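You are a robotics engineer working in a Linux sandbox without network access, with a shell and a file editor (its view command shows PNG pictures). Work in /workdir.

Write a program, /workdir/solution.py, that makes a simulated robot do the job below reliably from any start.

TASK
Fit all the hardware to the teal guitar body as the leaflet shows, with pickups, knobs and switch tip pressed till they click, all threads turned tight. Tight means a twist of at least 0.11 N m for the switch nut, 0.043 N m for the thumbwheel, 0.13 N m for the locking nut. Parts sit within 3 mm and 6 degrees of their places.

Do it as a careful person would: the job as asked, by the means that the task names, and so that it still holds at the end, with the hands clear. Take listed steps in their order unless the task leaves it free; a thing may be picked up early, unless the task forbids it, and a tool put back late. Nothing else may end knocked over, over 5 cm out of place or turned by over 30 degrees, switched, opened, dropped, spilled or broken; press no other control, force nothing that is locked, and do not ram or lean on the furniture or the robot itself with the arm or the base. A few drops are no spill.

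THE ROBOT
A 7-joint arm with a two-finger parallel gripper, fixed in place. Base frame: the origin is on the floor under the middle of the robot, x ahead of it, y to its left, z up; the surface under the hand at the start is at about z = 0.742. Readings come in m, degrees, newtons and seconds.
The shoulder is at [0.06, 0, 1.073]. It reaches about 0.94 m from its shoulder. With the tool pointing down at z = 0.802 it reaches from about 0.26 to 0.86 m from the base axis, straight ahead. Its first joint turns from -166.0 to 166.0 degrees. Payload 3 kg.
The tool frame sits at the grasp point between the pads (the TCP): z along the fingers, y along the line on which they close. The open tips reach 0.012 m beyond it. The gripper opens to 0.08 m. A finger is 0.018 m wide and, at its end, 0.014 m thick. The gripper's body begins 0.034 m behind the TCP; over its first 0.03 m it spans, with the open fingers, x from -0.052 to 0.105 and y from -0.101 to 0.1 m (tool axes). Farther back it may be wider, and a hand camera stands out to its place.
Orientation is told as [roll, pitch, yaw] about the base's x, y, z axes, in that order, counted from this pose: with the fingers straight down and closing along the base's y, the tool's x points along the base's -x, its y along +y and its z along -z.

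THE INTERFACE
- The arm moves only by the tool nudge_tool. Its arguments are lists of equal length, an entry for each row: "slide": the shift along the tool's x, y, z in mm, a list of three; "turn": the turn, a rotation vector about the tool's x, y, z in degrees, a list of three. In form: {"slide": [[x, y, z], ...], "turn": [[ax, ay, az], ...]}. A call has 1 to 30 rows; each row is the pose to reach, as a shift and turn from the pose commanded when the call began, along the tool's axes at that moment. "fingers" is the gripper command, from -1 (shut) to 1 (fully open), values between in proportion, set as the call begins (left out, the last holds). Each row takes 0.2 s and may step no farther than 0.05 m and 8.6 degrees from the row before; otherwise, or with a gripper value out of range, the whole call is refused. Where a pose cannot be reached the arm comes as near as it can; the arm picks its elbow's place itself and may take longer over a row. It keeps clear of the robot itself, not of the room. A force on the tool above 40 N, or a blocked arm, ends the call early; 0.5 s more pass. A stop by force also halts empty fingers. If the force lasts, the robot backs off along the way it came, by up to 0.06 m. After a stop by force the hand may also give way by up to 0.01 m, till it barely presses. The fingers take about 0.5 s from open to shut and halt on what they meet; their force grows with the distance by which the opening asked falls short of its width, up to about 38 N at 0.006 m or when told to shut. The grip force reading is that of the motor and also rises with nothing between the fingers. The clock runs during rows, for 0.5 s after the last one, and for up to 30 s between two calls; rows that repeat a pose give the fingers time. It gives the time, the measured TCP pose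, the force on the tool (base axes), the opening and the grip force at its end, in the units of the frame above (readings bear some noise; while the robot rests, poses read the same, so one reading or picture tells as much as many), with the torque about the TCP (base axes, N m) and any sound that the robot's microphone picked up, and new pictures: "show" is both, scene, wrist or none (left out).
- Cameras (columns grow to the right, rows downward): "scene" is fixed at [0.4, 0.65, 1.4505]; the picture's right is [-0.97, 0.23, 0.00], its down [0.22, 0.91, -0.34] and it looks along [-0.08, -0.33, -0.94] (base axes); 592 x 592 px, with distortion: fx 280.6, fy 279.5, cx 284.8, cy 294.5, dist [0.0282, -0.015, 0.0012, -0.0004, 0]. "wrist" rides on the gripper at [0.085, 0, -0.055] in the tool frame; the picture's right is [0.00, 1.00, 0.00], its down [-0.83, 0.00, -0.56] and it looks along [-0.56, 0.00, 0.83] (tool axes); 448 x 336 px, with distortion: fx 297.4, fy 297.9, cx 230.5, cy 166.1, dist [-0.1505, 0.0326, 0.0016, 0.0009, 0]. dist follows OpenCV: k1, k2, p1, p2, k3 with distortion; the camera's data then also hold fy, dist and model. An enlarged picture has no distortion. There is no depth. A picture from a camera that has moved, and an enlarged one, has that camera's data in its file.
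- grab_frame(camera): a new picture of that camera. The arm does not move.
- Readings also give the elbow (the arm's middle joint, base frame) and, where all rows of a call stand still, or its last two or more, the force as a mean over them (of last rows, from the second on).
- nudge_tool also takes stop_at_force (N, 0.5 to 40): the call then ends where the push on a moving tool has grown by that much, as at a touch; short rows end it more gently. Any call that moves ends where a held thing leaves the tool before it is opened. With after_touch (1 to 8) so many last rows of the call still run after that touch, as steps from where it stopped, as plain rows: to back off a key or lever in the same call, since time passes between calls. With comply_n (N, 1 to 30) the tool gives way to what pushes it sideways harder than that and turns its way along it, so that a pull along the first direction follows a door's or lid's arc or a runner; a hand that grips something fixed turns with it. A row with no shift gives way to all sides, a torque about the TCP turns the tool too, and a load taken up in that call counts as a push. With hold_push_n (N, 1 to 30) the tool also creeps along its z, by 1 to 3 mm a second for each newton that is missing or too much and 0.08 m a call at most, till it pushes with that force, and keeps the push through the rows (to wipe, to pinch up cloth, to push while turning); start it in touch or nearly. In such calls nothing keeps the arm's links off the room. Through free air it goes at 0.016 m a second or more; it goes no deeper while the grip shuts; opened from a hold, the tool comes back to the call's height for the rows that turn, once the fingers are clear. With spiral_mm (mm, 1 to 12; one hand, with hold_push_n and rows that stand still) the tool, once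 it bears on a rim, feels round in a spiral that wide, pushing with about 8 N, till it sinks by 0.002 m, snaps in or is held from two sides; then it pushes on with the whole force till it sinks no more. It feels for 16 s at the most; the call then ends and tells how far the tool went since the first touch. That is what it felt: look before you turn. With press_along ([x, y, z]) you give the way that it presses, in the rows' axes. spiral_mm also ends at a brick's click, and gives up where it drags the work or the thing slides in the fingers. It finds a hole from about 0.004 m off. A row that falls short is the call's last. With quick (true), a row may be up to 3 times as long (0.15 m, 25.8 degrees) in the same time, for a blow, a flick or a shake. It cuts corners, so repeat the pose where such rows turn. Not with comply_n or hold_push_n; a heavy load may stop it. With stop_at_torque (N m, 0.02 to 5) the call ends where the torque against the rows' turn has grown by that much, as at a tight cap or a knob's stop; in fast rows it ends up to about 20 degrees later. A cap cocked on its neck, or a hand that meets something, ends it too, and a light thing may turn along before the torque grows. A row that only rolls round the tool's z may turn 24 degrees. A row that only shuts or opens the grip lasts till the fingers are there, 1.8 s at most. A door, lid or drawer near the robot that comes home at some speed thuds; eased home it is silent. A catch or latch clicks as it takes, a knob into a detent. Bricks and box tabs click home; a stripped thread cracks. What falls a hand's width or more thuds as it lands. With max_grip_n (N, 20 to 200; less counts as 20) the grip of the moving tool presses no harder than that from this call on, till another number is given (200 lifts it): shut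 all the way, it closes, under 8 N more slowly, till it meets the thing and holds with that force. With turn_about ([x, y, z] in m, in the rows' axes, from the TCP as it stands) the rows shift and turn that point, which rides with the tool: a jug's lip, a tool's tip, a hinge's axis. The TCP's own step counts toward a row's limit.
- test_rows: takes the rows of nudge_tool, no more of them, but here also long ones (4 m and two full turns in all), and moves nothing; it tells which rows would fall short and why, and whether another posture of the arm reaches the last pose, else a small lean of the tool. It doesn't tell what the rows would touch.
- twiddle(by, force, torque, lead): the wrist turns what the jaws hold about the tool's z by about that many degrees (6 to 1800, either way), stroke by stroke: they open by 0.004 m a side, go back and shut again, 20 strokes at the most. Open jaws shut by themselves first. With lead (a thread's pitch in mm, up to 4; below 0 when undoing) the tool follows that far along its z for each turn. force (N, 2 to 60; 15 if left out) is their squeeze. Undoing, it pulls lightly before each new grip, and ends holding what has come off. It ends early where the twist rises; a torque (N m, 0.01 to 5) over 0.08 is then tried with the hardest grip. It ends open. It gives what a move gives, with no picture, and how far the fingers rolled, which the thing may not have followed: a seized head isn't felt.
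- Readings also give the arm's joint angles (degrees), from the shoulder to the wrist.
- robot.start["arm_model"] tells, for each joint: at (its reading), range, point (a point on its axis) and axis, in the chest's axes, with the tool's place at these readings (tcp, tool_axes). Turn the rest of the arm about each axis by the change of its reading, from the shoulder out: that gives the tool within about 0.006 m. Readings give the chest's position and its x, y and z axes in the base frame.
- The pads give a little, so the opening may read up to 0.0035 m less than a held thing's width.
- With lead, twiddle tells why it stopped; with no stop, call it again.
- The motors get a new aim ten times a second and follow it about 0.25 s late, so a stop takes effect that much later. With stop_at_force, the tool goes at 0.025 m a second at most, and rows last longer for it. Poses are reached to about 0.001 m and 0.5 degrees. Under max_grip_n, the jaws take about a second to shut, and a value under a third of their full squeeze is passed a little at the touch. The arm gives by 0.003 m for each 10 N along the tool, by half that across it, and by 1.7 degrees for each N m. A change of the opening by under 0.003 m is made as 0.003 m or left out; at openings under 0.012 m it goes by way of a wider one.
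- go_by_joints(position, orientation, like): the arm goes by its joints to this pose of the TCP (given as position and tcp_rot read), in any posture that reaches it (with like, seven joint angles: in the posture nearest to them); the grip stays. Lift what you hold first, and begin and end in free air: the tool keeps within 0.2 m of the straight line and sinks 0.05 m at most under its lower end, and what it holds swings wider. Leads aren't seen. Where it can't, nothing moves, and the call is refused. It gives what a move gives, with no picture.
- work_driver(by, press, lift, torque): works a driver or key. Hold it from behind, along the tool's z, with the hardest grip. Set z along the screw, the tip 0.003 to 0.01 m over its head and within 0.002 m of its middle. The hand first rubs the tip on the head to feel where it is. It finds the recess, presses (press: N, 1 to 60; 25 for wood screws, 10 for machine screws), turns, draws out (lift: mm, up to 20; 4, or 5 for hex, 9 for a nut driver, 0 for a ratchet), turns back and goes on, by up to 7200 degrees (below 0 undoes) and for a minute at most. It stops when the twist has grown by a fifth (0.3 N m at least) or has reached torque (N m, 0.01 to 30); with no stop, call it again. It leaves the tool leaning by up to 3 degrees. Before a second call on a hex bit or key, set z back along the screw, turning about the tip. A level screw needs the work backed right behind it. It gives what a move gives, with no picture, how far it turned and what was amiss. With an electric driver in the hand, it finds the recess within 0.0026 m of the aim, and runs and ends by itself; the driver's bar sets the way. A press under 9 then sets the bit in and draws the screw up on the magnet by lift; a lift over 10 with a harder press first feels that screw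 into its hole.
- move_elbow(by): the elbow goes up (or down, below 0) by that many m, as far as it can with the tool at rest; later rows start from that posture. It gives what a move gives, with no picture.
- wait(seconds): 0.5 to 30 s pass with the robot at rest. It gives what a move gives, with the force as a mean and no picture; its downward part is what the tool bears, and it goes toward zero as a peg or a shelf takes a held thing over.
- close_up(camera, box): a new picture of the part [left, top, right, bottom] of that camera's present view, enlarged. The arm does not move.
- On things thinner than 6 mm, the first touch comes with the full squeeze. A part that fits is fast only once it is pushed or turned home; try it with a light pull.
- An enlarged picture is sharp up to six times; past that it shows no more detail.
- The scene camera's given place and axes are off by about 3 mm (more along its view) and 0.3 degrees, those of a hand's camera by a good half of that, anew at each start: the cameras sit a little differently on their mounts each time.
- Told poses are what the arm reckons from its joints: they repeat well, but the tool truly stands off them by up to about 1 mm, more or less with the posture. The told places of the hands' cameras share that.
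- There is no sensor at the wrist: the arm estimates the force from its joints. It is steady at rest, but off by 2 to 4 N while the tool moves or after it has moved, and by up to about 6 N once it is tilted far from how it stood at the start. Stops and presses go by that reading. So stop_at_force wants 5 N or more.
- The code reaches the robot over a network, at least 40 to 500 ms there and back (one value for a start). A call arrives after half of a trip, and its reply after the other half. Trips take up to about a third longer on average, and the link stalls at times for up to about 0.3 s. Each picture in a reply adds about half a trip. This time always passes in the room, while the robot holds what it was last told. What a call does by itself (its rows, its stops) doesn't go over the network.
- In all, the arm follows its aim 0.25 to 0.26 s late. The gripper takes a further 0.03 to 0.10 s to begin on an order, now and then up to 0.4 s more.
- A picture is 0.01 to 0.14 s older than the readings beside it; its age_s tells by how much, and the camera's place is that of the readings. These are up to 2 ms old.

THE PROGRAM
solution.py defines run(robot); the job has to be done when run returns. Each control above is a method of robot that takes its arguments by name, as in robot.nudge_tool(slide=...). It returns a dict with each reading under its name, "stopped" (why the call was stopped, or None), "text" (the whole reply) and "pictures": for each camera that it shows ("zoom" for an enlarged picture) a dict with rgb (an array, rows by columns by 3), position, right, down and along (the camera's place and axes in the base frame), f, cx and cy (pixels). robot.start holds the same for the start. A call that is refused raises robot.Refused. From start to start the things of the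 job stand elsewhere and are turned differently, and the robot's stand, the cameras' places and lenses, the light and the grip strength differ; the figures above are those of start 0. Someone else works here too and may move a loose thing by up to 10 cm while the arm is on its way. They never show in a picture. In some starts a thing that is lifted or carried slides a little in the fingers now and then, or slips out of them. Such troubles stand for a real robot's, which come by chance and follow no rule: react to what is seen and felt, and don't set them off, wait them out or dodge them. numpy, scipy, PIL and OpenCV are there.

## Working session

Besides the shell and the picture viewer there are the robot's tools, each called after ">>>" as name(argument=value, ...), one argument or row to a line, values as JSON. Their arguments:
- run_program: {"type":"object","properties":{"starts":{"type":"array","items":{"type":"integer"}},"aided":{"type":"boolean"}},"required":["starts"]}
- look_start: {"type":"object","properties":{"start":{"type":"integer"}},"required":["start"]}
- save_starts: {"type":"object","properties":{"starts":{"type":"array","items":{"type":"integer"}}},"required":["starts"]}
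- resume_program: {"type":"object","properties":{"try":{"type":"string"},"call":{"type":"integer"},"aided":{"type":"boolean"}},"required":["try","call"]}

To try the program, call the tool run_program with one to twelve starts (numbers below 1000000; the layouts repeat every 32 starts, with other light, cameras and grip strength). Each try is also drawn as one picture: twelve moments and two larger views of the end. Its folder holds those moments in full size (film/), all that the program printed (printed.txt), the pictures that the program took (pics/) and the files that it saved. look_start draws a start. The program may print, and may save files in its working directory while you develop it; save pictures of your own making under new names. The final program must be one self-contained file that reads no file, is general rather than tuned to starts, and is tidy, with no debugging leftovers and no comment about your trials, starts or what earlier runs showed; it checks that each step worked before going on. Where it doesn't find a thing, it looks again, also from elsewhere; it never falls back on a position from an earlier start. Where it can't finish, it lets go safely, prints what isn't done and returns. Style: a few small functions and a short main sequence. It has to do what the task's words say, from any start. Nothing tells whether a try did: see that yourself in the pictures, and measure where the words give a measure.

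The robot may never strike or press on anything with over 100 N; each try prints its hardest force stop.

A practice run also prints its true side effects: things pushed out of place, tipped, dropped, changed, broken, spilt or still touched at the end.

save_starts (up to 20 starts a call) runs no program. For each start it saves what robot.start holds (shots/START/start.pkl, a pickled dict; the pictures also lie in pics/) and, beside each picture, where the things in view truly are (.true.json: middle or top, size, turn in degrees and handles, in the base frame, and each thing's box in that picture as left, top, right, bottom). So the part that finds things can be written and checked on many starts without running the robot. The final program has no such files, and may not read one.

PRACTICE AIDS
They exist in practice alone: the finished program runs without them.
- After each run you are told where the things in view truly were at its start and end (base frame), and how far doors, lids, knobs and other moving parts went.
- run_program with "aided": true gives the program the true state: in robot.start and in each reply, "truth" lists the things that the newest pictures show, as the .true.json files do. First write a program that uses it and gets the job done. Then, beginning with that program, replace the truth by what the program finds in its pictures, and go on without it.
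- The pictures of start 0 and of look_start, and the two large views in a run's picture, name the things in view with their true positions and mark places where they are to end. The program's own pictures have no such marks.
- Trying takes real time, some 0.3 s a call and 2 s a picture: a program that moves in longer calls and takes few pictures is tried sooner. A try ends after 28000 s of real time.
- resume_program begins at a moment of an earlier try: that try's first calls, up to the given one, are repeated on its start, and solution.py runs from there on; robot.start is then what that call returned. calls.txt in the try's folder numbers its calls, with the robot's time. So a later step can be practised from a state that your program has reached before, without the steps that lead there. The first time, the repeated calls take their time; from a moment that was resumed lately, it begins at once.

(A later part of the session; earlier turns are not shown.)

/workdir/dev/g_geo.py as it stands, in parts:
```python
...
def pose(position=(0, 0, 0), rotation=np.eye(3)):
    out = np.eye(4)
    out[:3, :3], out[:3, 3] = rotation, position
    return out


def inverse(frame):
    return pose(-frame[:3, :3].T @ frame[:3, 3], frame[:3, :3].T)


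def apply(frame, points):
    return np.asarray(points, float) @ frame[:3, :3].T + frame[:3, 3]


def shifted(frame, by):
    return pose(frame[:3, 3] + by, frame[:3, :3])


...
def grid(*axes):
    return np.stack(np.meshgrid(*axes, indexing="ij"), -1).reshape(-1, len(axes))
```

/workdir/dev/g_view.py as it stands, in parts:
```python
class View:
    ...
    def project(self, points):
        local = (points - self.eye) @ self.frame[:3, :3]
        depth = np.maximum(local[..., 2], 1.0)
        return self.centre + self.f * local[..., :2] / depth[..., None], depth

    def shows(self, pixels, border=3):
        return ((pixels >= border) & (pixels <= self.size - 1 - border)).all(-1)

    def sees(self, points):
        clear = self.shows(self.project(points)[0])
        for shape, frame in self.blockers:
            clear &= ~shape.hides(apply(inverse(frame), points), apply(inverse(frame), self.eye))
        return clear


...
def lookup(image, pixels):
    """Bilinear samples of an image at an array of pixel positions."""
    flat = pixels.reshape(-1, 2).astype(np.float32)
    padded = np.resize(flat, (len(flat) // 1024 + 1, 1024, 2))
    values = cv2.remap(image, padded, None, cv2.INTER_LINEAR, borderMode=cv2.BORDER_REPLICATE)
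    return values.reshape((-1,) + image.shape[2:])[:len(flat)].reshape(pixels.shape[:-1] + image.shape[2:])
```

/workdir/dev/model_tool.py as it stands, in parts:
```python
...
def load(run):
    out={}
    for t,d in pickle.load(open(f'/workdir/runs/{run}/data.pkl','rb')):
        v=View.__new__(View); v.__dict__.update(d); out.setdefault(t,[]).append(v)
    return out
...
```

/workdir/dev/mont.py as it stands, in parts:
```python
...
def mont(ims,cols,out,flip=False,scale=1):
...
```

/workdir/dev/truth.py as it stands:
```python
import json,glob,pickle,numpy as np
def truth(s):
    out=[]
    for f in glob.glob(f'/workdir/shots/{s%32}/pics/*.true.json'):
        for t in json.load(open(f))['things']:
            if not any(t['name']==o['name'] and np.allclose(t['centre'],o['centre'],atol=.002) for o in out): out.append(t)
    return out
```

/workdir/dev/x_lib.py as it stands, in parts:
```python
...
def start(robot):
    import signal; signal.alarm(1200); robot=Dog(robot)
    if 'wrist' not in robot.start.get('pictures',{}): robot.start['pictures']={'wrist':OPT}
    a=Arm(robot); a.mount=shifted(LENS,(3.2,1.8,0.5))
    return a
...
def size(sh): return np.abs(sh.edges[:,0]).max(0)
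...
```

```bash
cd /workdir; cat dev/x4.py; cat dev/om.py dev/mont.py; grep -n "def aim" -A22 dev/g_arm0.py; ls runs; ls runs/015_start1; cat runs/015_start1/printed.txt; python3 -c "
import sys; sys.path.insert(0,'dev')
from truth import truth
for t in truth(1): print(t)
"
```

```text
def run(robot):
    import os
    n=int(os.getcwd().split('start')[-1])//32
    a=start(robot); robot=a.robot; S=SHAPES; ANY=(5,5,5,15,15,15)
    a.move(pose(apply(BODY,(0,0,160)),upright(45))); a.move(aim(apply(BODY,(100,-70,0)),150,-45,10,drop=20)); calibrate(a)
    def get(name,T,yaw,up,w,give=(5,5,5,.1,.1,.1),g=20):
        over(a,T[:3,3],yaw); T=look(a,name,S[name],T,(yaw+70,yaw),80,give); return pick(a,name,T,yaw,up,w,max_grip_n=g)
    def peg(sh,xy,give=(5,5,5,.1,.1,.1)):
        over(a,apply(BODY,(*xy,0)),45); return look(a,'peg',sh,BODY@pose((*xy,0)),(-25,65),70,give)
    def tr(name,p):
        t=robot.grab_frame(camera='wrist').get('truth'); t=t['things'] if isinstance(t,dict) else t
        return [(x['yaw'],x['centre'][2]) for x in t if x['name']==name and np.linalg.norm(np.array(x['centre'][:2])*1000-p[:2])<8]
    def spin(name,P,D,lead,total):
        az=heading(P[:3,3]-SHOULDER); t0=a.reply['time_s']; z=a.tool[2,3]; done=0
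        for k in range(12):
            y0=posture(a.tool,a.reply['joint angles'][6])[6]; by=min(y0-(az-95),total-done); c=int(by/23)+1
            a.rows([pose((*P[:2,3],z),upright(y0))]*3*(k>0)+[pose((*P[:2,3],z-lead*by*(i+1)/c/360),upright(y0-by*(i+1)/c)) for i in range(c)],fingers=(D-4)/40-1,max_grip_n=200,stop_at_torque=.3)
            y1=posture(a.tool,a.reply['joint angles'][6])[6]; done+=y0-y1; z-=lead*(y0-y1)/360
            say(a,f'stroke {y0-y1:.0f} {a.tool[:3,3]-P[:3,3]} j7 {a.reply["joint angles"][6]}')
            top=az+190 if done<total-5 and not a.reply['stopped'] else az+90; c=int(abs(top-y1)/23)+1
            a.rows([a.tool]*3+[pose((*P[:2,3],z),upright(y1+(top-y1)*(i+1)/c)) for i in range(c)],fingers=(D+9)/40-1)
            if top<az+100: break
        print('spun',done,a.reply['time_s']-t0,tr(name,P[:3,3]))
    def ladder(name,P,h,lead,up):
        seat(a,name,P,h); g=shifted(P,Z*(h+up))
        for tq in (.05,.12,.2,.3,.5,.9):
            a.move(pose(g[:3,3],a.tool[:3,:3]))
            a.note(robot.twiddle(by=720,force=15,torque=tq,lead=lead)); r=a.reply
            print(name,tq,r['fingers rolled'],r['strokes'],(r['stopped'] or '')[:90],snd(r),tr(name,P[:3,3]),r['time_s'])
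            if snd(r) and 'crack' in str(snd(r)): break
        seat(a,name,P,h); a.move(shifted(a.tool,Z*40))
    def press(G,P,fs=(15,25,35)):
        for f in fs:
            a.move(shifted(a.tool,-Z*16),pace=1.5,stop_at_force=f); say(a,f'press {f} centre {(a.tool@G)[2,3]-P[2,3]:.2f}')
    def yaw_for(G,P):
        R=goal_for(G,P,45); return 45+(heading(P[:3,0])-heading((R@G)[:3,0])+90)%180-90
    if n==0:
        P=peg(POST,(66,37)); G=get('thumbwheel',pose((518.6,261.1,757.3)),45,9,19); down(a,'',G,P,21.6,4,150)
        spin('thumbwheel',P,19,.7,1900); ladder('thumbwheel',P,5,.7,9)
    if n==1:
        P=peg(LEVER,(-128.8,-88)); G=get('washer',pose((28.1,587.5,755.2)),90,9,33); down(a,'',G,P,25.1,3,90); free(a); seat(a,'washer',P,1)
        G=get('switch nut',pose((64.9,550.8,757.7)),90,9.5,19); down(a,'',G,P,27.8,4,150); inhand(a,'sn',S['switch nut'],G)
        spin('switch nut',P,19,1.0,900); seat(a,'switch nut',P,6); ladder('switch nut',P,5.1,1.0,9.5)
    if n==2:
        P=peg(Shape(1.).mark(3,(0,0,0),core=(15,40)),(15.3,0),(5,5,5,.1,.1,2))
        G=get('bridge pickup',pose((194.4,688.6,760),turn(Z*45)),135,17,35,(5,5,5,.1,.1,3),40); down(a,'',G,P,13,-10,yaw_for(G,P)); inhand(a,'bp',S['bridge pickup'],G); press(G,P); inhand(a,'bp',S['bridge pickup'],G); free(a); seat(a,'bridge pickup',P,-3,span=8)
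        G=get('large ring',pose((145,639.2,756.6),turn(Z*45)),135,9,49,(5,5,5,.1,.1,3)); down(a,'',G,P,16,2,yaw_for(G,P)); free(a); seat(a,'large ring',P,3)
    if n==3:
        P=peg(POT,(154.8,85.8)); G=get('volume knob',pose((511.4,149.5,754.6)),0,10,25,g=40); down(a,'',G,P,21,5,0); press(G,P); inhand(a,'k',S['volume knob'],G); free(a); seat(a,'volume knob',P,10)
        ax=turn(Z*134.4)@X; T=pose((15,645.8,744.5),turn(swing(Z,ax))); over(a,T[:3,3],134); T=look(a,'tip',S['switch tip'],T,(60,134),90,(5,5,5,5,5,10)); ax=T[:3,2]; h=heading(ax)
        R=upright(h)@turn(Y*42); print('z',R[:,2],'x',R[:,0],'ax',ax); g=pose(T[:3,3]-R[:,2]*11+ax*3,R); print('tcp',g[:3,3])
        a.move(shifted(g,Z*60),fingers=-.4); a.move(shifted(g,Z*8),pace=10); a.move(g,pace=4,stop_at_force=8); say(a,'tipdown',g); print(a.reply['joint angles'])
        G=inverse(a.tool)@T; G[1,3]=0; a.grip(0,max_grip_n=20); a.move(shifted(a.tool,Z*100),pace=15); G=inhand(a,'tip',S['switch tip'],G)
        Q=BODY@pose((70,-100,0)); R=upright(45)@turn(Y*-35); print('axis then',R@G[:3,2]); g=pose(Q[:3,3]+Z*9.5-R@G[:3,3],R)
        a.move(shifted(g,Z*80)); a.move(shifted(g,Z*8),pace=10); a.move(shifted(g,-Z*3),pace=2,stop_at_force=6); say(a,'set',g); print(a.reply['joint angles']); free(a,10)
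        T=look(a,'tip',S['switch tip'],shifted(Q,Z*8.5),(160,90),60,span=8); P=peg(LEVER,(-128.8,-88)); G=pick(a,'switch tip',T,90,11,10.4,max_grip_n=40)
        down(a,'',G,P,32.8,20,90); press(G,P,(12,20,30)); inhand(a,'tip',S['switch tip'],G); free(a); seat(a,'switch tip',P,25)
    if n==4:
        P=peg(STUD,(115,-41)); G=get('locking nut',pose((578,222.9,754.3)),45,13.5,18); down(a,'',G,P,35.2,24,150)
        spin('locking nut',P,18,1.0,1900); ladder('locking nut',P,25,1.0,13.5)
import sys,glob,cv2; sys.path.insert(0,'/workdir/dev'); from mont import mont
r=sorted(glob.glob(f'/workdir/runs/{sys.argv[1]}*'))[-1]
fs=sorted(glob.glob(r+'/o*.png')+glob.glob(r+'/o*.jpg'))
if len(sys.argv)>2: fs=eval('fs['+sys.argv[2]+']') if ':' in sys.argv[2] else [f for f in fs if any(k in f.split('/')[-1] for k in sys.argv[2].split(','))]
ims=[cv2.putText(cv2.imread(f),f.split('/')[-1][1:-4],(4,16),0,.6,(0,255,255),2) for f in fs[:24]]
mont(ims,4 if len(ims)<=12 else 6,'/workdir/v/a.png',scale=.8 if len(ims)<=12 else .65)
import cv2,pickle,numpy as np
def im(run,n):
    p=pickle.load(open(f'runs/{run}/{n}.pkl','rb'))['pictures']
    return list(p.values())[-1]['rgb'][...,::-1]
def mont(ims,cols,out,flip=False,scale=1):
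    h=max(i.shape[0] for i in ims); w=max(i.shape[1] for i in ims)
    rows=(len(ims)+cols-1)//cols
    M=np.zeros((rows*h,cols*w,3),np.uint8)
    for k,i in enumerate(ims):
        if flip: i=i[::-1,::-1]
        if i.ndim==2: i=np.dstack([i]*3)
        M[k//cols*h:k//cols*h+i.shape[0],k%cols*w:k%cols*w+i.shape[1]]=i
    if scale!=1: M=cv2.resize(M,None,fx=scale,fy=scale,interpolation=cv2.INTER_AREA if scale<1 else cv2.INTER_CUBIC)
    cv2.imwrite(out,M)
73:def aim(target, distance, yaw, slant, mount=LENS, drop=0.0):
74-    """Tool pose whose camera sees the target from a distance, looking slant degrees off the vertical."""
75-    ray = turn(Z * yaw) @ turn(-Y * slant) @ -Z
76-    rotation = turn(Z * yaw) @ turn(Y * (angle(mount[:3, 2], Z) + drop - slant)) @ DOWN
77-    return pose(target - ray * distance - rotation @ mount[:3, 3], rotation)
78-
79-
80-def ball(centre, radius):
81-    return centre + radius * np.r_[np.eye(3), -np.eye(3)]
003_start1
004_start0
005_start0
006_start0
007_start4
008_start0
008_start1
008_start2
008_start3
008_start4
008_start5
009_start0
009_start32
010_start0
010_start32
010_start64
010_start96
011_start0
012_start0
013_start0
014_start0
014_start128
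014_start32
014_start64
014_start96
015_start1
015_start12
015_start14
015_start2
015_start21
015_start25
015_start27
015_start28
015_start30
015_start32
015_start5
015_start7
calls.txt
data.pkl
film
film.png
pics
printed.txt
solution.py
0.74 False 0.66 [359.29 372.32 781.31] -45.1
[140.9, -9.9, -54.8, 135.8, -14.4, 33.4, -169.7]
{'name': 'small pickup ring', 'centre': [0.133, 0.583, 0.757], 'size': [0.044, 0.084, 0.005], 'yaw': 44.0, 'tilt': 0, 'foot_top_z': [0.755, 0.76]}
{'name': 'large pickup ring', 'centre': [0.182, 0.63, 0.757], 'size': [0.049, 0.101, 0.005], 'yaw': 44.0, 'tilt': 0, 'foot_top_z': [0.755, 0.76]}
{'name': 'switch washer', 'centre': [0.064, 0.581, 0.756], 'size': [0.033, 0.033, 0.002], 'yaw': -46.0, 'tilt': 0, 'foot_top_z': [0.755, 0.757]}
{'name': 'bridge', 'centre': [0.552, 0.026, 0.746], 'size': [0.013, 0.088, 0.013], 'yaw': -157.0, 'tilt': 90, 'foot_top_z': [0.74, 0.753], 'box': [6, 140, 57, 187]}
{'name': 'tailpiece', 'centre': [0.622, 0.226, 0.762], 'size': [0.018, 0.102, 0.015], 'yaw': 45.0, 'tilt': 0, 'foot_top_z': [0.755, 0.77], 'box': [144, 187, 192, 230]}
{'name': 'spacer', 'centre': [0.72, 0.31, 0.745], 'size': [0.015, 0.015, 0.01], 'yaw': 83.0, 'tilt': 0, 'foot_top_z': [0.74, 0.75], 'box': [220, 241, 229, 251]}
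{'name': 'spacer', 'centre': [0.677, 0.169, 0.745], 'size': [0.015, 0.015, 0.01], 'yaw': -117.0, 'tilt': 0, 'foot_top_z': [0.74, 0.75], 'box': [133, 223, 143, 233]}
{'name': 'neck pickup', 'centre': [0.338, 0.739, 0.758], 'size': [0.03, 0.068, 0.026], 'yaw': -13.0, 'tilt': 8, 'foot_top_z': [0.74, 0.776]}
{'name': 'bridge pickup', 'centre': [0.232, 0.679, 0.761], 'size': [0.035, 0.085, 0.026], 'yaw': 44.0, 'tilt': 0, 'foot_top_z': [0.748, 0.774]}
{'name': 'switch nut', 'centre': [0.1, 0.543, 0.758], 'size': [0.019, 0.019, 0.007], 'yaw': -46.0, 'tilt': 0, 'foot_top_z': [0.755, 0.762]}
{'name': 'switch tip', 'centre': [0.137, 0.704, 0.748], 'size': [0.01, 0.01, 0.017], 'yaw': 156.0, 'tilt': 180, 'foot_top_z': [0.74, 0.757]}
{'name': 'thumbwheel', 'centre': [0.554, 0.226, 0.758], 'size': [0.019, 0.019, 0.006], 'yaw': -45.0, 'tilt': 0, 'foot_top_z': [0.755, 0.761], 'box': [153, 164, 168, 179]}
{'name': 'locking nut', 'centre': [0.753, 0.341, 0.747], 'size': [0.018, 0.018, 0.014], 'yaw': 138.0, 'tilt': 0, 'foot_top_z': [0.74, 0.754], 'box': [236, 253, 247, 265]}
{'name': 'thumbwheel', 'centre': [0.519, 0.191, 0.758], 'size': [0.019, 0.019, 0.006], 'yaw': -45.0, 'tilt': 0, 'foot_top_z': [0.755, 0.761], 'box': [122, 142, 138, 157]}
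{'name': 'locking nut', 'centre': [0.621, 0.133, 0.755], 'size': [0.018, 0.018, 0.014], 'yaw': -128.0, 'tilt': 0, 'foot_top_z': [0.748, 0.762], 'box': [100, 198, 115, 213]}
{'name': 'volume knob', 'centre': [0.52, 0.125, 0.755], 'size': [0.025, 0.025, 0.014], 'yaw': 114.0, 'tilt': 0, 'foot_top_z': [0.748, 0.762], 'box': [73, 138, 96, 160]}
```

View /workdir/start0/pics/000_scene.png

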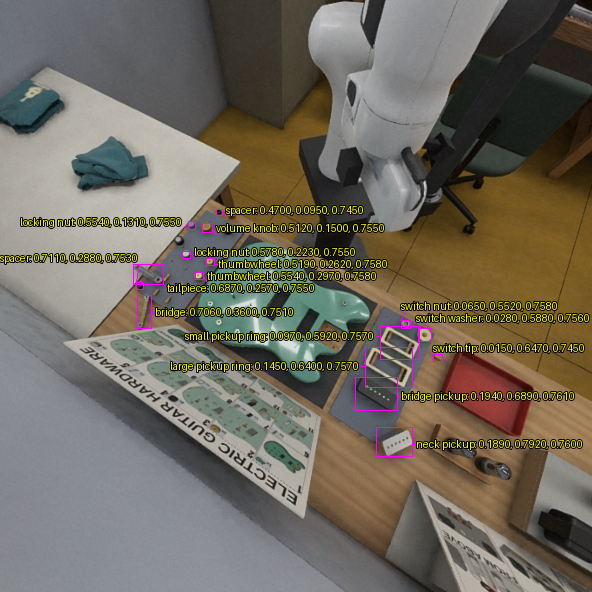

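```bash
cd /workdir; cat > dev/data.py <<'E'
import pickle,sys,cv2,numpy as np
sys.path.insert(0,'/workdir/dev')
from truth import truth
from mont import mont
def load_mods(*names):
    g={}
    for n in names: exec(compile(open(f'/workdir/dev/{n}.py').read(),n,'exec'),g)
    return g
def unpack(g,p):
    pic=dict(rgb=cv2.imdecode(p['png'],1),f=p['f'],cx=p['c'][0],cy=p['c'][1])
    return g['View'](pic,p['frame'],[(g['fingers'](80),p['tool'])] if p['tool'] is not None else [])
def survey(g,s,run='015'):
    D=pickle.load(open(f'/workdir/runs/{run}_start{s}/data.pkl','rb'))
    return D['body'],[(c,[[unpack(g,p) for p in gr] for gr in G]) for c,G in D['patches']]
E
python3 - <<'E'
import sys; sys.path.insert(0,'/workdir/dev')
from data import *
g=load_mods('g_geo','g_view','g_shape','g_parts')
b,P=survey(g,14)
ims=[v.rgb[...,::-1] for gr in P[0][1] for v in gr]
print([(i.shape,round(v.f)) for i,v in zip(ims,[v for gr in P[0][1] for v in gr])])
mont(ims,4,'/workdir/v/a.png')
E
```

```text
[((333, 448, 3), 548), ((333, 448, 3), 611), ((333, 448, 3), 756), ((333, 448, 3), 715), ((333, 448, 3), 600), ((333, 448, 3), 641), ((333, 448, 3), 542), ((333, 448, 3), 752), ((333, 448, 3), 563), ((333, 448, 3), 675), ((333, 448, 3), 589), ((333, 448, 3), 474), ((333, 448, 3), 578), ((333, 448, 3), 466), ((333, 448, 3), 522), ((333, 448, 3), 580)]
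```

View /workdir/v/a.png

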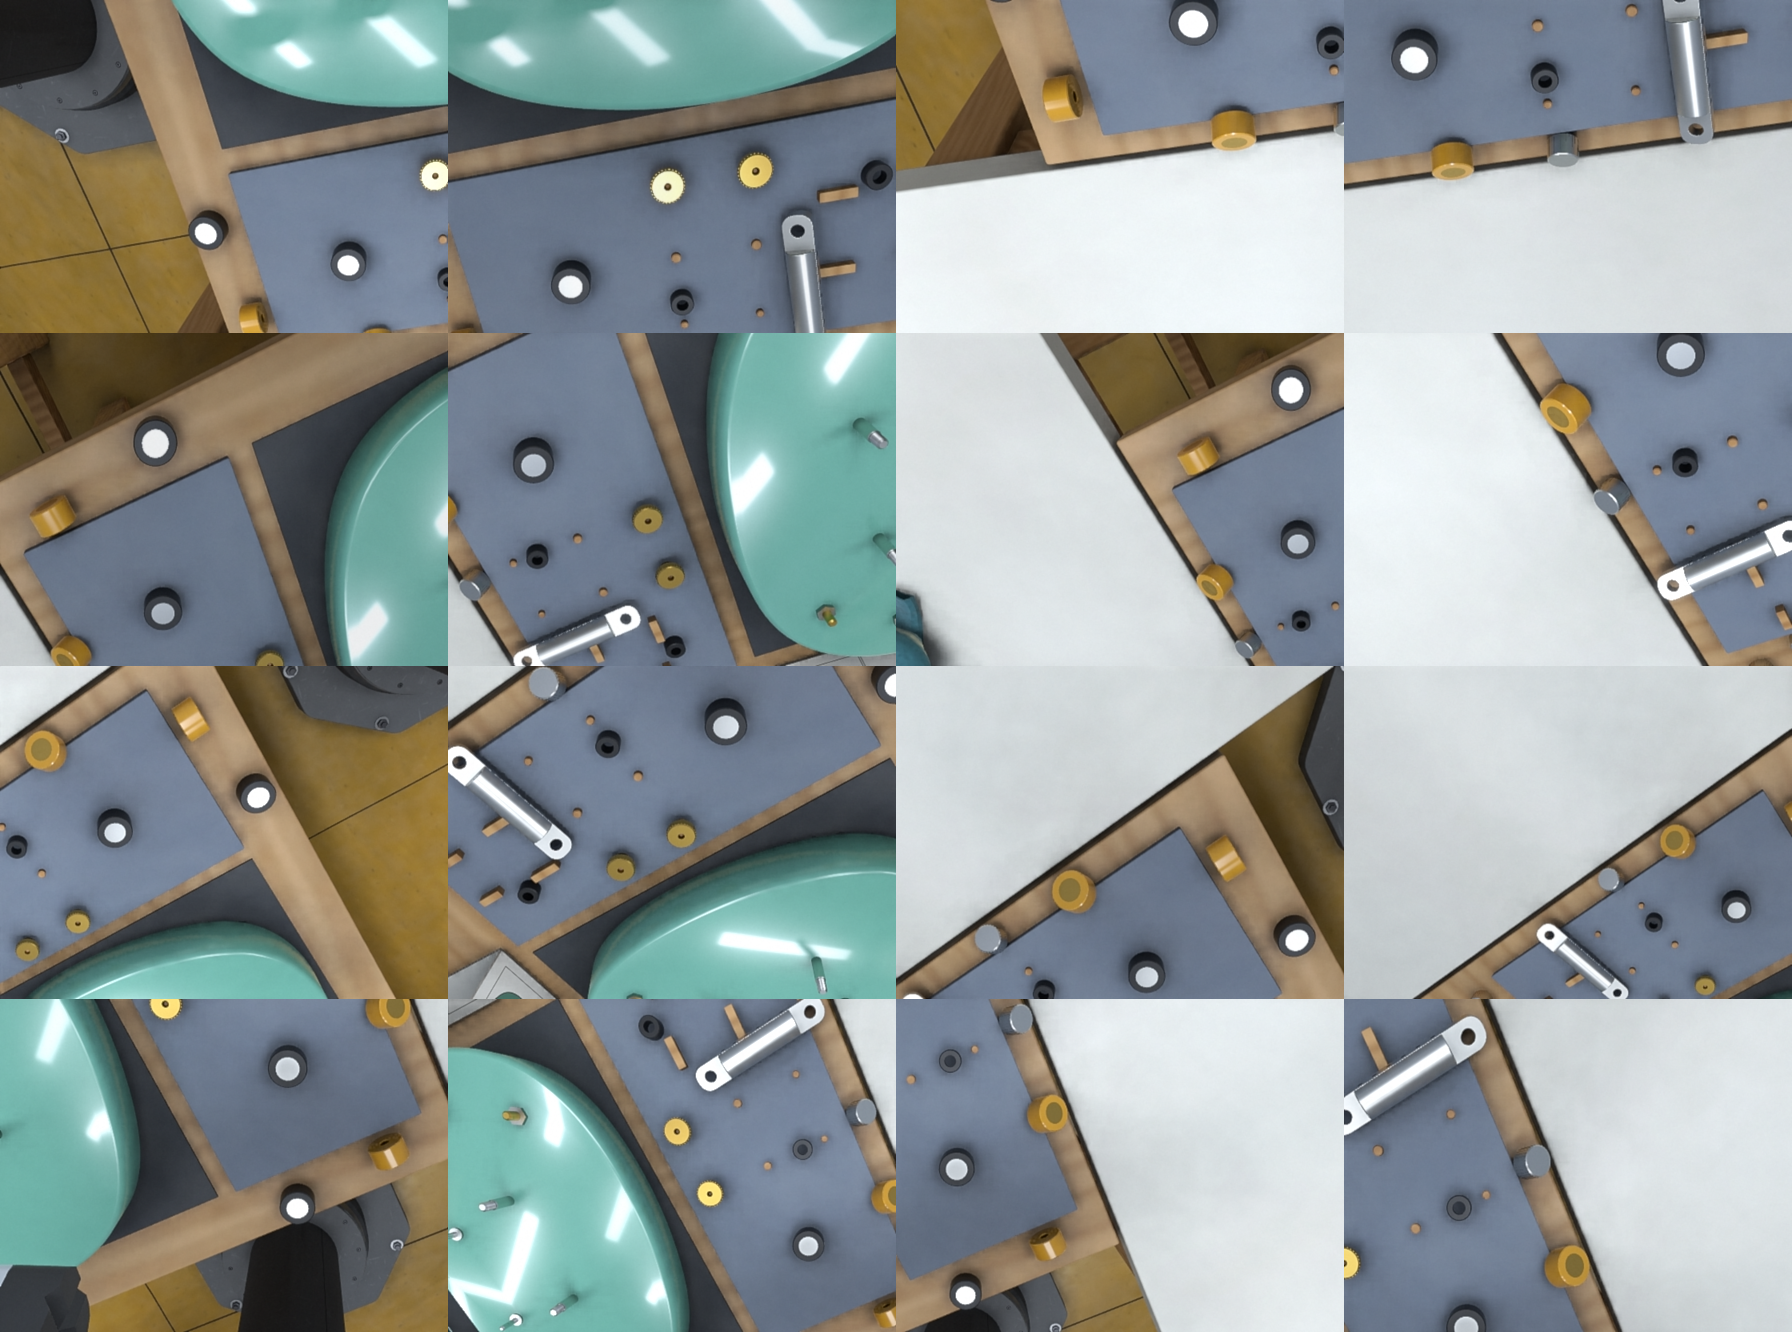

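```bash
cd /workdir; python3 - <<'E'
import sys; sys.path.insert(0,'/workdir/dev')
from data import *
g=load_mods('g_geo','g_view','g_shape','g_parts')
b,P=survey(g,12)
ims=[v.rgb[...,::-1] for k in (1,2,3) for gr in P[k][1] for v in gr]
mont(ims,8,'/workdir/v/a.png',scale=.55)
E
```

```text
(no output)
```

View /workdir/v/a.png

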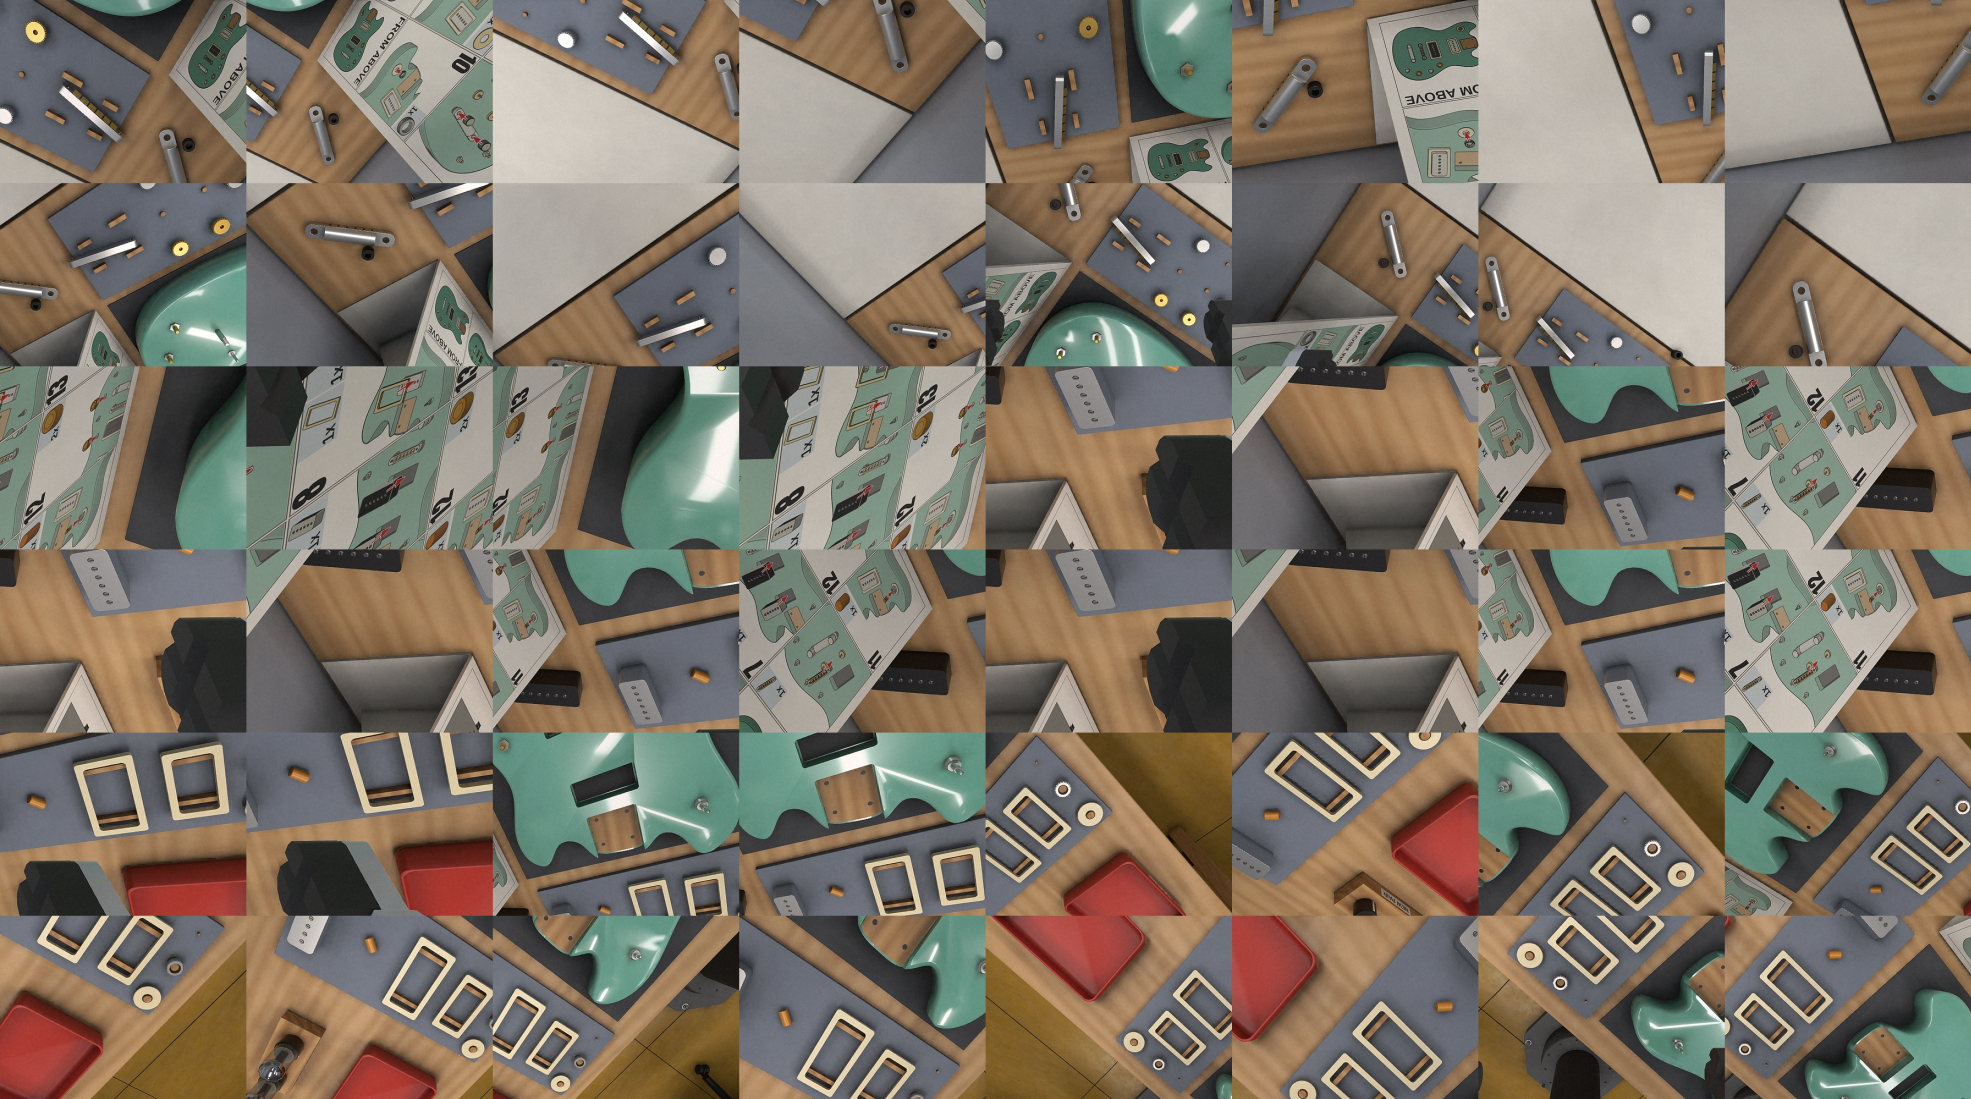

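```bash
cd /workdir; python3 - <<'E'
import pickle,numpy as np
s=pickle.load(open('shots/0/start.pkl','rb'))
print(s.keys()); 
m=s['arm_model']
print(m)
s=pickle.load(open('shots/12/start.pkl','rb'))
print({k:v for k,v in s.items() if k not in('pictures','text','arm_model')})
print(s['arm_model'])
E
cat runs/015_start12/calls.txt | cut -c1-220 | sed -n 40,70p
```

```text
dict_keys(['stopped', 'text', 'time_s', 'position', 'tcp_rot', 'ft_force', 'wrist_torque', 'grip_width', 'gripper_force', 'joint angles', 'elbow', 'chest position', 'chest axes', 'pictures', 'arm_model'])
{'at': [68.99, -25.37, 0.35, 143.04, 0.14, 62.48, 69.18], 'range': [[-164.0, 164.0], [-99.0, 99.0], [-164.0, 164.0], [6.0, 174.0], [-164.0, 164.0], [-33.0, 179.0], [-209.0, 119.0]], 'point': [[0.06, 0.0, 0.0], [0.06, 0.0, 0.0], [0.0115, -0.1264, 0.2855], [0.0377, -0.0566, 0.3209], [0.1717, 0.2973, 0.2156], [0.1717, 0.2973, 0.2156], [0.2028, 0.3793, 0.1084]], 'axis': [[0.0, 0.0, 1.0], [-0.9335, 0.3585, 0.0], [-0.1536, -0.4, 0.9036], [-0.9355, 0.3534, -0.0026], [0.3141, 0.8281, -0.4644], [-0.9351, 0.3545, -0.0004], [-0.0006, -0.0025, -1.0]], 'slides': [False, False, False, False, False, False, False], 'tcp': [0.2028, 0.379, 0.0084], 'tool_axes': [[-1.0, -0.001, 0.0006], [-0.001, 1.0, -0.0025], [-0.0006, -0.0025, -1.0]]}
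{'stopped': None, 'time_s': 0.0, 'position': [0.0351, 0.4957, 0.9939], 'tcp_rot': [0.0, 0.0, 0.0], 'ft_force': [0.0, 0.0, 0.0], 'wrist_torque': [0.0, 0.0, 0.0], 'grip_width': 0.0799, 'gripper_force': 0.0, 'joint angles': [75.2, -3.2, 17.7, 134.4, 1.3, 48.6, 91.9], 'elbow': [0.0511, 0.0649, 1.393], 'chest position': [0.0001, 0.0, 1.073], 'chest axes': [[1.0, 0.0, 0.0], [0.0, 1.0, 0.0], [0.0, 0.0, 1.0]]}
{'at': [75.16, -3.19, 17.66, 134.44, 1.26, 48.57, 91.93], 'range': [[-164.0, 164.0], [-99.0, 99.0], [-164.0, 164.0], [6.0, 174.0], [-164.0, 164.0], [-33.0, 179.0], [-209.0, 119.0]], 'point': [[0.06, 0.0, 0.0], [0.06, 0.0, 0.0], [0.0555, -0.017, 0.3155], [0.0514, 0.0653, 0.3199], [0.0379, 0.4077, 0.1279], [0.0379, 0.4077, 0.1279], [0.0349, 0.4957, 0.0209]], 'axis': [[0.0, 0.0, 1.0], [-0.9667, 0.2561, 0.0], [-0.0142, -0.0538, 0.9985], [-0.9987, -0.0488, -0.0169], [-0.0255, 0.7498, -0.6612], [-0.9994, -0.0343, -0.0004], [0.0003, 0.0008, -1.0]], 'slides': [False, False, False, False, False, False, False], 'tcp': [0.035, 0.4958, -0.0791], 'tool_axes': [[-1.0, -0.0007, -0.0003], [-0.0007, 1.0, 0.0008], [0.0003, 0.0008, -1.0]]}
40 41.3 s close_up
41 41.4 s close_up
42 41.5 s close_up
43 41.7 s close_up
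44 45.1 s nudge_tool
45 45.2 s close_up
46 45.3 s close_up
47 45.4 s close_up
48 45.6 s close_up
49 47.1 s nudge_tool
50 47.2 s close_up
51 47.3 s close_up
52 47.5 s close_up
53 47.6 s close_up
54 49.8 s nudge_tool
55 49.9 s close_up
56 50.0 s close_up
57 50.1 s close_up
58 50.2 s close_up
59 51.1 s nudge_tool
60 51.1 s close_up
61 51.3 s close_up
62 51.4 s close_up
63 51.5 s close_up
64 52.3 s nudge_tool
65 52.5 s close_up
66 52.6 s close_up
67 52.8 s close_up
68 52.9 s close_up
69 53.8 s nudge_tool
70 53.9 s close_up
```

```bash
cd /workdir; python3 - <<'E'
import sys,pickle; sys.path.insert(0,'/workdir/dev')
from data import *
g=load_mods('g_geo')
B=pickle.load(open('dev/bodies.pkl','rb'))
print(type(B), B[0])
for s in range(32):
    b=B[s]
    for t in truth(s):
        p=np.array(t['centre'])*1000; r=np.hypot(p[0]-60,p[1])
        q=g['apply'](g['inverse'](b),p)
        if r>775 or (q[1]>150 and abs(q[0])<290): print(s,t['name'],round(r),q.round(),'yaw-az',round((t['yaw']-np.degrees(np.arctan2(p[1],p[0]-60)))%180),'yaw-body',round((t['yaw']-g['heading'](b[:3,0]))%180),'tilt',t['tilt'])
E
```

```text
<class 'dict'> [[  0.70710678   0.70710678   0.         360.25363479]
 [ -0.70710678   0.70710678   0.         444.07910332]
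 [  0.           0.           1.           0.        ]
 [  0.           0.           0.           1.        ]]
0 neck pickup 802 [-367.  125.  760.] yaw-az 14 yaw-body 140 tilt 14
1 neck pickup 790 [-274.  243.  758.] yaw-az 98 yaw-body 32 tilt 8
2 tailpiece 787 [322. 192. 747.] yaw-az 21 yaw-body 87 tilt 0
2 bridge pickup 822 [-332.  225.  753.] yaw-az 136 yaw-body 70 tilt 0
3 neck pickup 802 [-385.  111.  759.] yaw-az 157 yaw-body 104 tilt 10
3 locking nut 808 [262. 266. 747.] yaw-az 2 yaw-body 81 tilt 0
4 spacer 742 [262. 198. 745.] yaw-az 136 yaw-body 34 tilt 0
4 neck pickup 808 [-295.  177.  757.] yaw-az 176 yaw-body 115 tilt 19
5 spacer 810 [342. 280. 745.] yaw-az 75 yaw-body 144 tilt 0
5 neck pickup 797 [-378.  195.  753.] yaw-az 18 yaw-body 141 tilt 0
5 bridge pickup 788 [-302.  228.  753.] yaw-az 48 yaw-body 165 tilt 0
5 switch tip 743 [-250.  203.  745.] yaw-az 57 yaw-body 171 tilt 90
6 bridge pickup 794 [-354.  169.  759.] yaw-az 68 yaw-body 9 tilt 8
6 switch tip 777 [-396.  121.  753.] yaw-az 102 yaw-body 48 tilt 90
7 neck pickup 862 [-320.  201.  753.] yaw-az 66 yaw-body 2 tilt 0
7 switch tip 830 [-277.  186.  745.] yaw-az 78 yaw-body 11 tilt 90
8 bridge 831 [318. 226. 746.] yaw-az 121 yaw-body 16 tilt 0
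8 spacer 808 [347. 194. 745.] yaw-az 82 yaw-body 154 tilt 0
8 neck pickup 827 [-285.  154.  760.] yaw-az 88 yaw-body 26 tilt 13
9 bridge pickup 776 [-371.  175.  761.] yaw-az 52 yaw-body 175 tilt 0
10 bridge pickup 786 [-306.  224.  753.] yaw-az 12 yaw-body 129 tilt 0
12 tailpiece 775 [298. 235. 747.] yaw-az 59 yaw-body 138 tilt 0
12 neck pickup 780 [-301.  109.  761.] yaw-az 147 yaw-body 92 tilt 0
12 bridge pickup 860 [-277.  219.  753.] yaw-az 45 yaw-body 165 tilt 0
13 neck pickup 831 [-392.  143.  753.] yaw-az 62 yaw-body 8 tilt 0
13 locking nut 770 [271. 225. 747.] yaw-az 6 yaw-body 83 tilt 0
14 bridge pickup 866 [-329.  225.  753.] yaw-az 0 yaw-body 120 tilt 0
15 neck pickup 823 [-391.   83.  753.] yaw-az 82 yaw-body 29 tilt 0
15 bridge pickup 775 [-268.  105.  761.] yaw-az 79 yaw-body 17 tilt 0
15 locking nut 822 [280. 226. 747.] yaw-az 7 yaw-body 84 tilt 0
15 locking nut 782 [259. 190. 747.] yaw-az 30 yaw-body 108 tilt 0
16 spacer 722 [246. 189. 745.] yaw-az 149 yaw-body 51 tilt 0
16 neck pickup 845 [-314.  179.  757.] yaw-az 79 yaw-body 22 tilt 7
16 bridge pickup 820 [-384.   95.  758.] yaw-az 138 yaw-body 89 tilt 7
16 volume knob 808 [332. 261. 747.] yaw-az 18 yaw-body 95 tilt 0
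17 neck pickup 844 [-356.  264.  753.] yaw-az 144 yaw-body 83 tilt 0
17 locking nut 748 [286. 235. 747.] yaw-az 63 yaw-body 135 tilt 0
18 neck pickup 828 [-271.  235.  753.] yaw-az 155 yaw-body 96 tilt 0
18 bridge pickup 778 [-384.   89.  758.] yaw-az 97 yaw-body 50 tilt 7
19 spacer 734 [289. 245. 745.] yaw-az 21 yaw-body 100 tilt 0
19 bridge pickup 851 [-309.  239.  753.] yaw-az 144 yaw-body 87 tilt 0
20 neck pickup 807 [-289.  227.  753.] yaw-az 169 yaw-body 100 tilt 0
20 volume knob 771 [275. 194. 747.] yaw-az 145 yaw-body 34 tilt 0
21 bridge 798 [325. 209. 746.] yaw-az 98 yaw-body 172 tilt 0
21 spacer 810 [265. 236. 745.] yaw-az 120 yaw-body 19 tilt 0
21 bridge pickup 877 [-285.  224.  753.] yaw-az 150 yaw-body 87 tilt 0
21 switch tip 776 [-398.   28.  745.] yaw-az 105 yaw-body 56 tilt 90
22 bridge 756 [283. 218. 746.] yaw-az 2 yaw-body 82 tilt 0
22 neck pickup 880 [-281.  241.  753.] yaw-az 87 yaw-body 26 tilt 0
22 bridge pickup 836 [-359.  136.  761.] yaw-az 37 yaw-body 165 tilt 0
23 bridge 762 [285. 230. 750.] yaw-az 110 yaw-body 1 tilt 5
23 neck pickup 831 [-299.  268.  753.] yaw-az 62 yaw-body 176 tilt 0
24 neck pickup 822 [-360.  204.  753.] yaw-az 23 yaw-body 147 tilt 0
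25 bridge 826 [304. 215. 746.] yaw-az 101 yaw-body 158 tilt 0
25 locking nut 826 [356. 177. 747.] yaw-az 56 yaw-body 108 tilt 0
26 bridge 825 [292. 226. 746.] yaw-az 118 yaw-body 15 tilt 0
26 spacer 791 [255. 200. 745.] yaw-az 106 yaw-body 5 tilt 0
26 neck pickup 847 [-399.  107.  753.] yaw-az 68 yaw-body 14 tilt 0
26 locking nut 776 [345. 161. 747.] yaw-az 0 yaw-body 72 tilt 0
27 spacer 806 [247. 256. 745.] yaw-az 122 yaw-body 18 tilt 0
27 neck pickup 819 [-286.  220.  753.] yaw-az 61 yaw-body 175 tilt 0
28 bridge pickup 778 [-376.  174.  757.] yaw-az 60 yaw-body 3 tilt 6
29 bridge 756 [277. 178. 751.] yaw-az 133 yaw-body 22 tilt 6
29 bridge pickup 826 [-295.  245.  753.] yaw-az 118 yaw-body 49 tilt 0
30 neck pickup 803 [-426.  128.  757.] yaw-az 143 yaw-body 96 tilt 7
30 bridge pickup 823 [-335.  225.  753.] yaw-az 137 yaw-body 80 tilt 0
30 leaflet 737 [-36. 258. 882.] yaw-az 78 yaw-body 0 tilt 0
31 neck pickup 790 [-270.  142.  761.] yaw-az 158 yaw-body 100 tilt 0
31 bridge pickup 791 [-366.   72.  760.] yaw-az 33 yaw-body 164 tilt 17
```

```bash
cd /workdir; cat > dev/g_find.py <<'E'


LAYER, CELL = 2.5, 1.25


def flatten(views, corner, size):
    """Edge directions (as doubled angles) that pictures from one eye show on a level plane, and where they show it."""
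    axes = [(np.arange(2 * n) - 0.5) * CELL / 2 for n in size]
    plane = apply(corner, grid(*axes, [0]))
    field = np.zeros((2 * size[0], 2 * size[1], 3), np.float32)
    for view in views:
        pixels = view.project(plane)[0].reshape(field.shape[:2] + (2,))
        clear = view.sees(plane.reshape(field.shape)[::8, ::8].reshape(-1, 3)).reshape(field[::8, ::8, 0].shape)
        clear = cv2.resize(clear.astype(np.uint8), field.shape[1::-1], interpolation=cv2.INTER_NEAREST)
        clear = cv2.erode(clear, np.ones((9, 9))) * view.shows(pixels, 4)
        smooth = cv2.GaussianBlur(np.log(lookup(view.rgb, pixels).astype(np.float32) + 25), (0, 0), 1.0)
        gy, gx = cv2.Sobel(smooth, -1, 1, 0), cv2.Sobel(smooth, -1, 0, 1)
        xx, yy, xy = (gx * gx).sum(-1), (gy * gy).sum(-1), (gx * gy).sum(-1)
        field += np.dstack([yy - xx, -2 * xy, xx + yy + 0.2]) * (clear / (xx + yy + 0.2))[..., None]
    return cv2.resize(field / np.maximum(field[..., 2:], 1), size[::-1], interpolation=cv2.INTER_AREA)


def edge_volume(groups, corner, size, layers):
    """For level layers above the corner: how strongly all eyes agree on an edge in each cell, and its direction."""
    total = np.zeros((layers, *size, 3), np.float32)
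    for views in groups:
        field, eye = flatten(views, shifted(corner, Z * 15), size), apply(inverse(corner), views[0].eye)
        for k in range(layers):
            scale = (eye[2] - k * LAYER) / (eye[2] - 15)
            warp = np.c_[np.eye(2) * scale, eye[1::-1] / CELL * (1 - scale)]
            total[k] += cv2.warpAffine(field, warp, size[::-1])
    return (total[..., 0] + 1j * total[..., 1]) / np.maximum(total[..., 2], 2.5)
E
cat > dev/t6.py <<'E'
import sys,time; sys.path.insert(0,'/workdir/dev')
from data import *
g=load_mods('g_geo','g_view','g_shape','g_parts','g_fit','g_arm','g_body','g_find'); globals().update(g)
ims=[]
for s in map(int,sys.argv[1:]):
    body,P=survey(g,s); body[2,3]=784
    for pi,x0,nx in (((0,1),200,190),((2,3),-460,270)):
        t=time.time(); corner=body@pose((x0,-215,-44)); size=(nx,432)
        V=edge_volume(P[pi[0]][1]+P[pi[1]][1],corner,size,16); print(time.time()-t)
        M=np.abs(V); k=M.argmax(0); m=M.max(0)
        I=cv2.applyColorMap((k*17).astype(np.uint8),cv2.COLORMAP_JET)*np.clip(m[...,None]*1.3,0,1)
        ims.append(I.astype(np.uint8).transpose(1,0,2)[::-1])
cv2.imwrite('/workdir/v/a.png',cv2.resize(np.concatenate(ims,1),None,fx=2,fy=2,interpolation=cv2.INTER_NEAREST))
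E
python3 dev/t6.py 14 1
```

```text
2.71061635017395
3.8144824504852295
2.6865806579589844
3.8309428691864014
```

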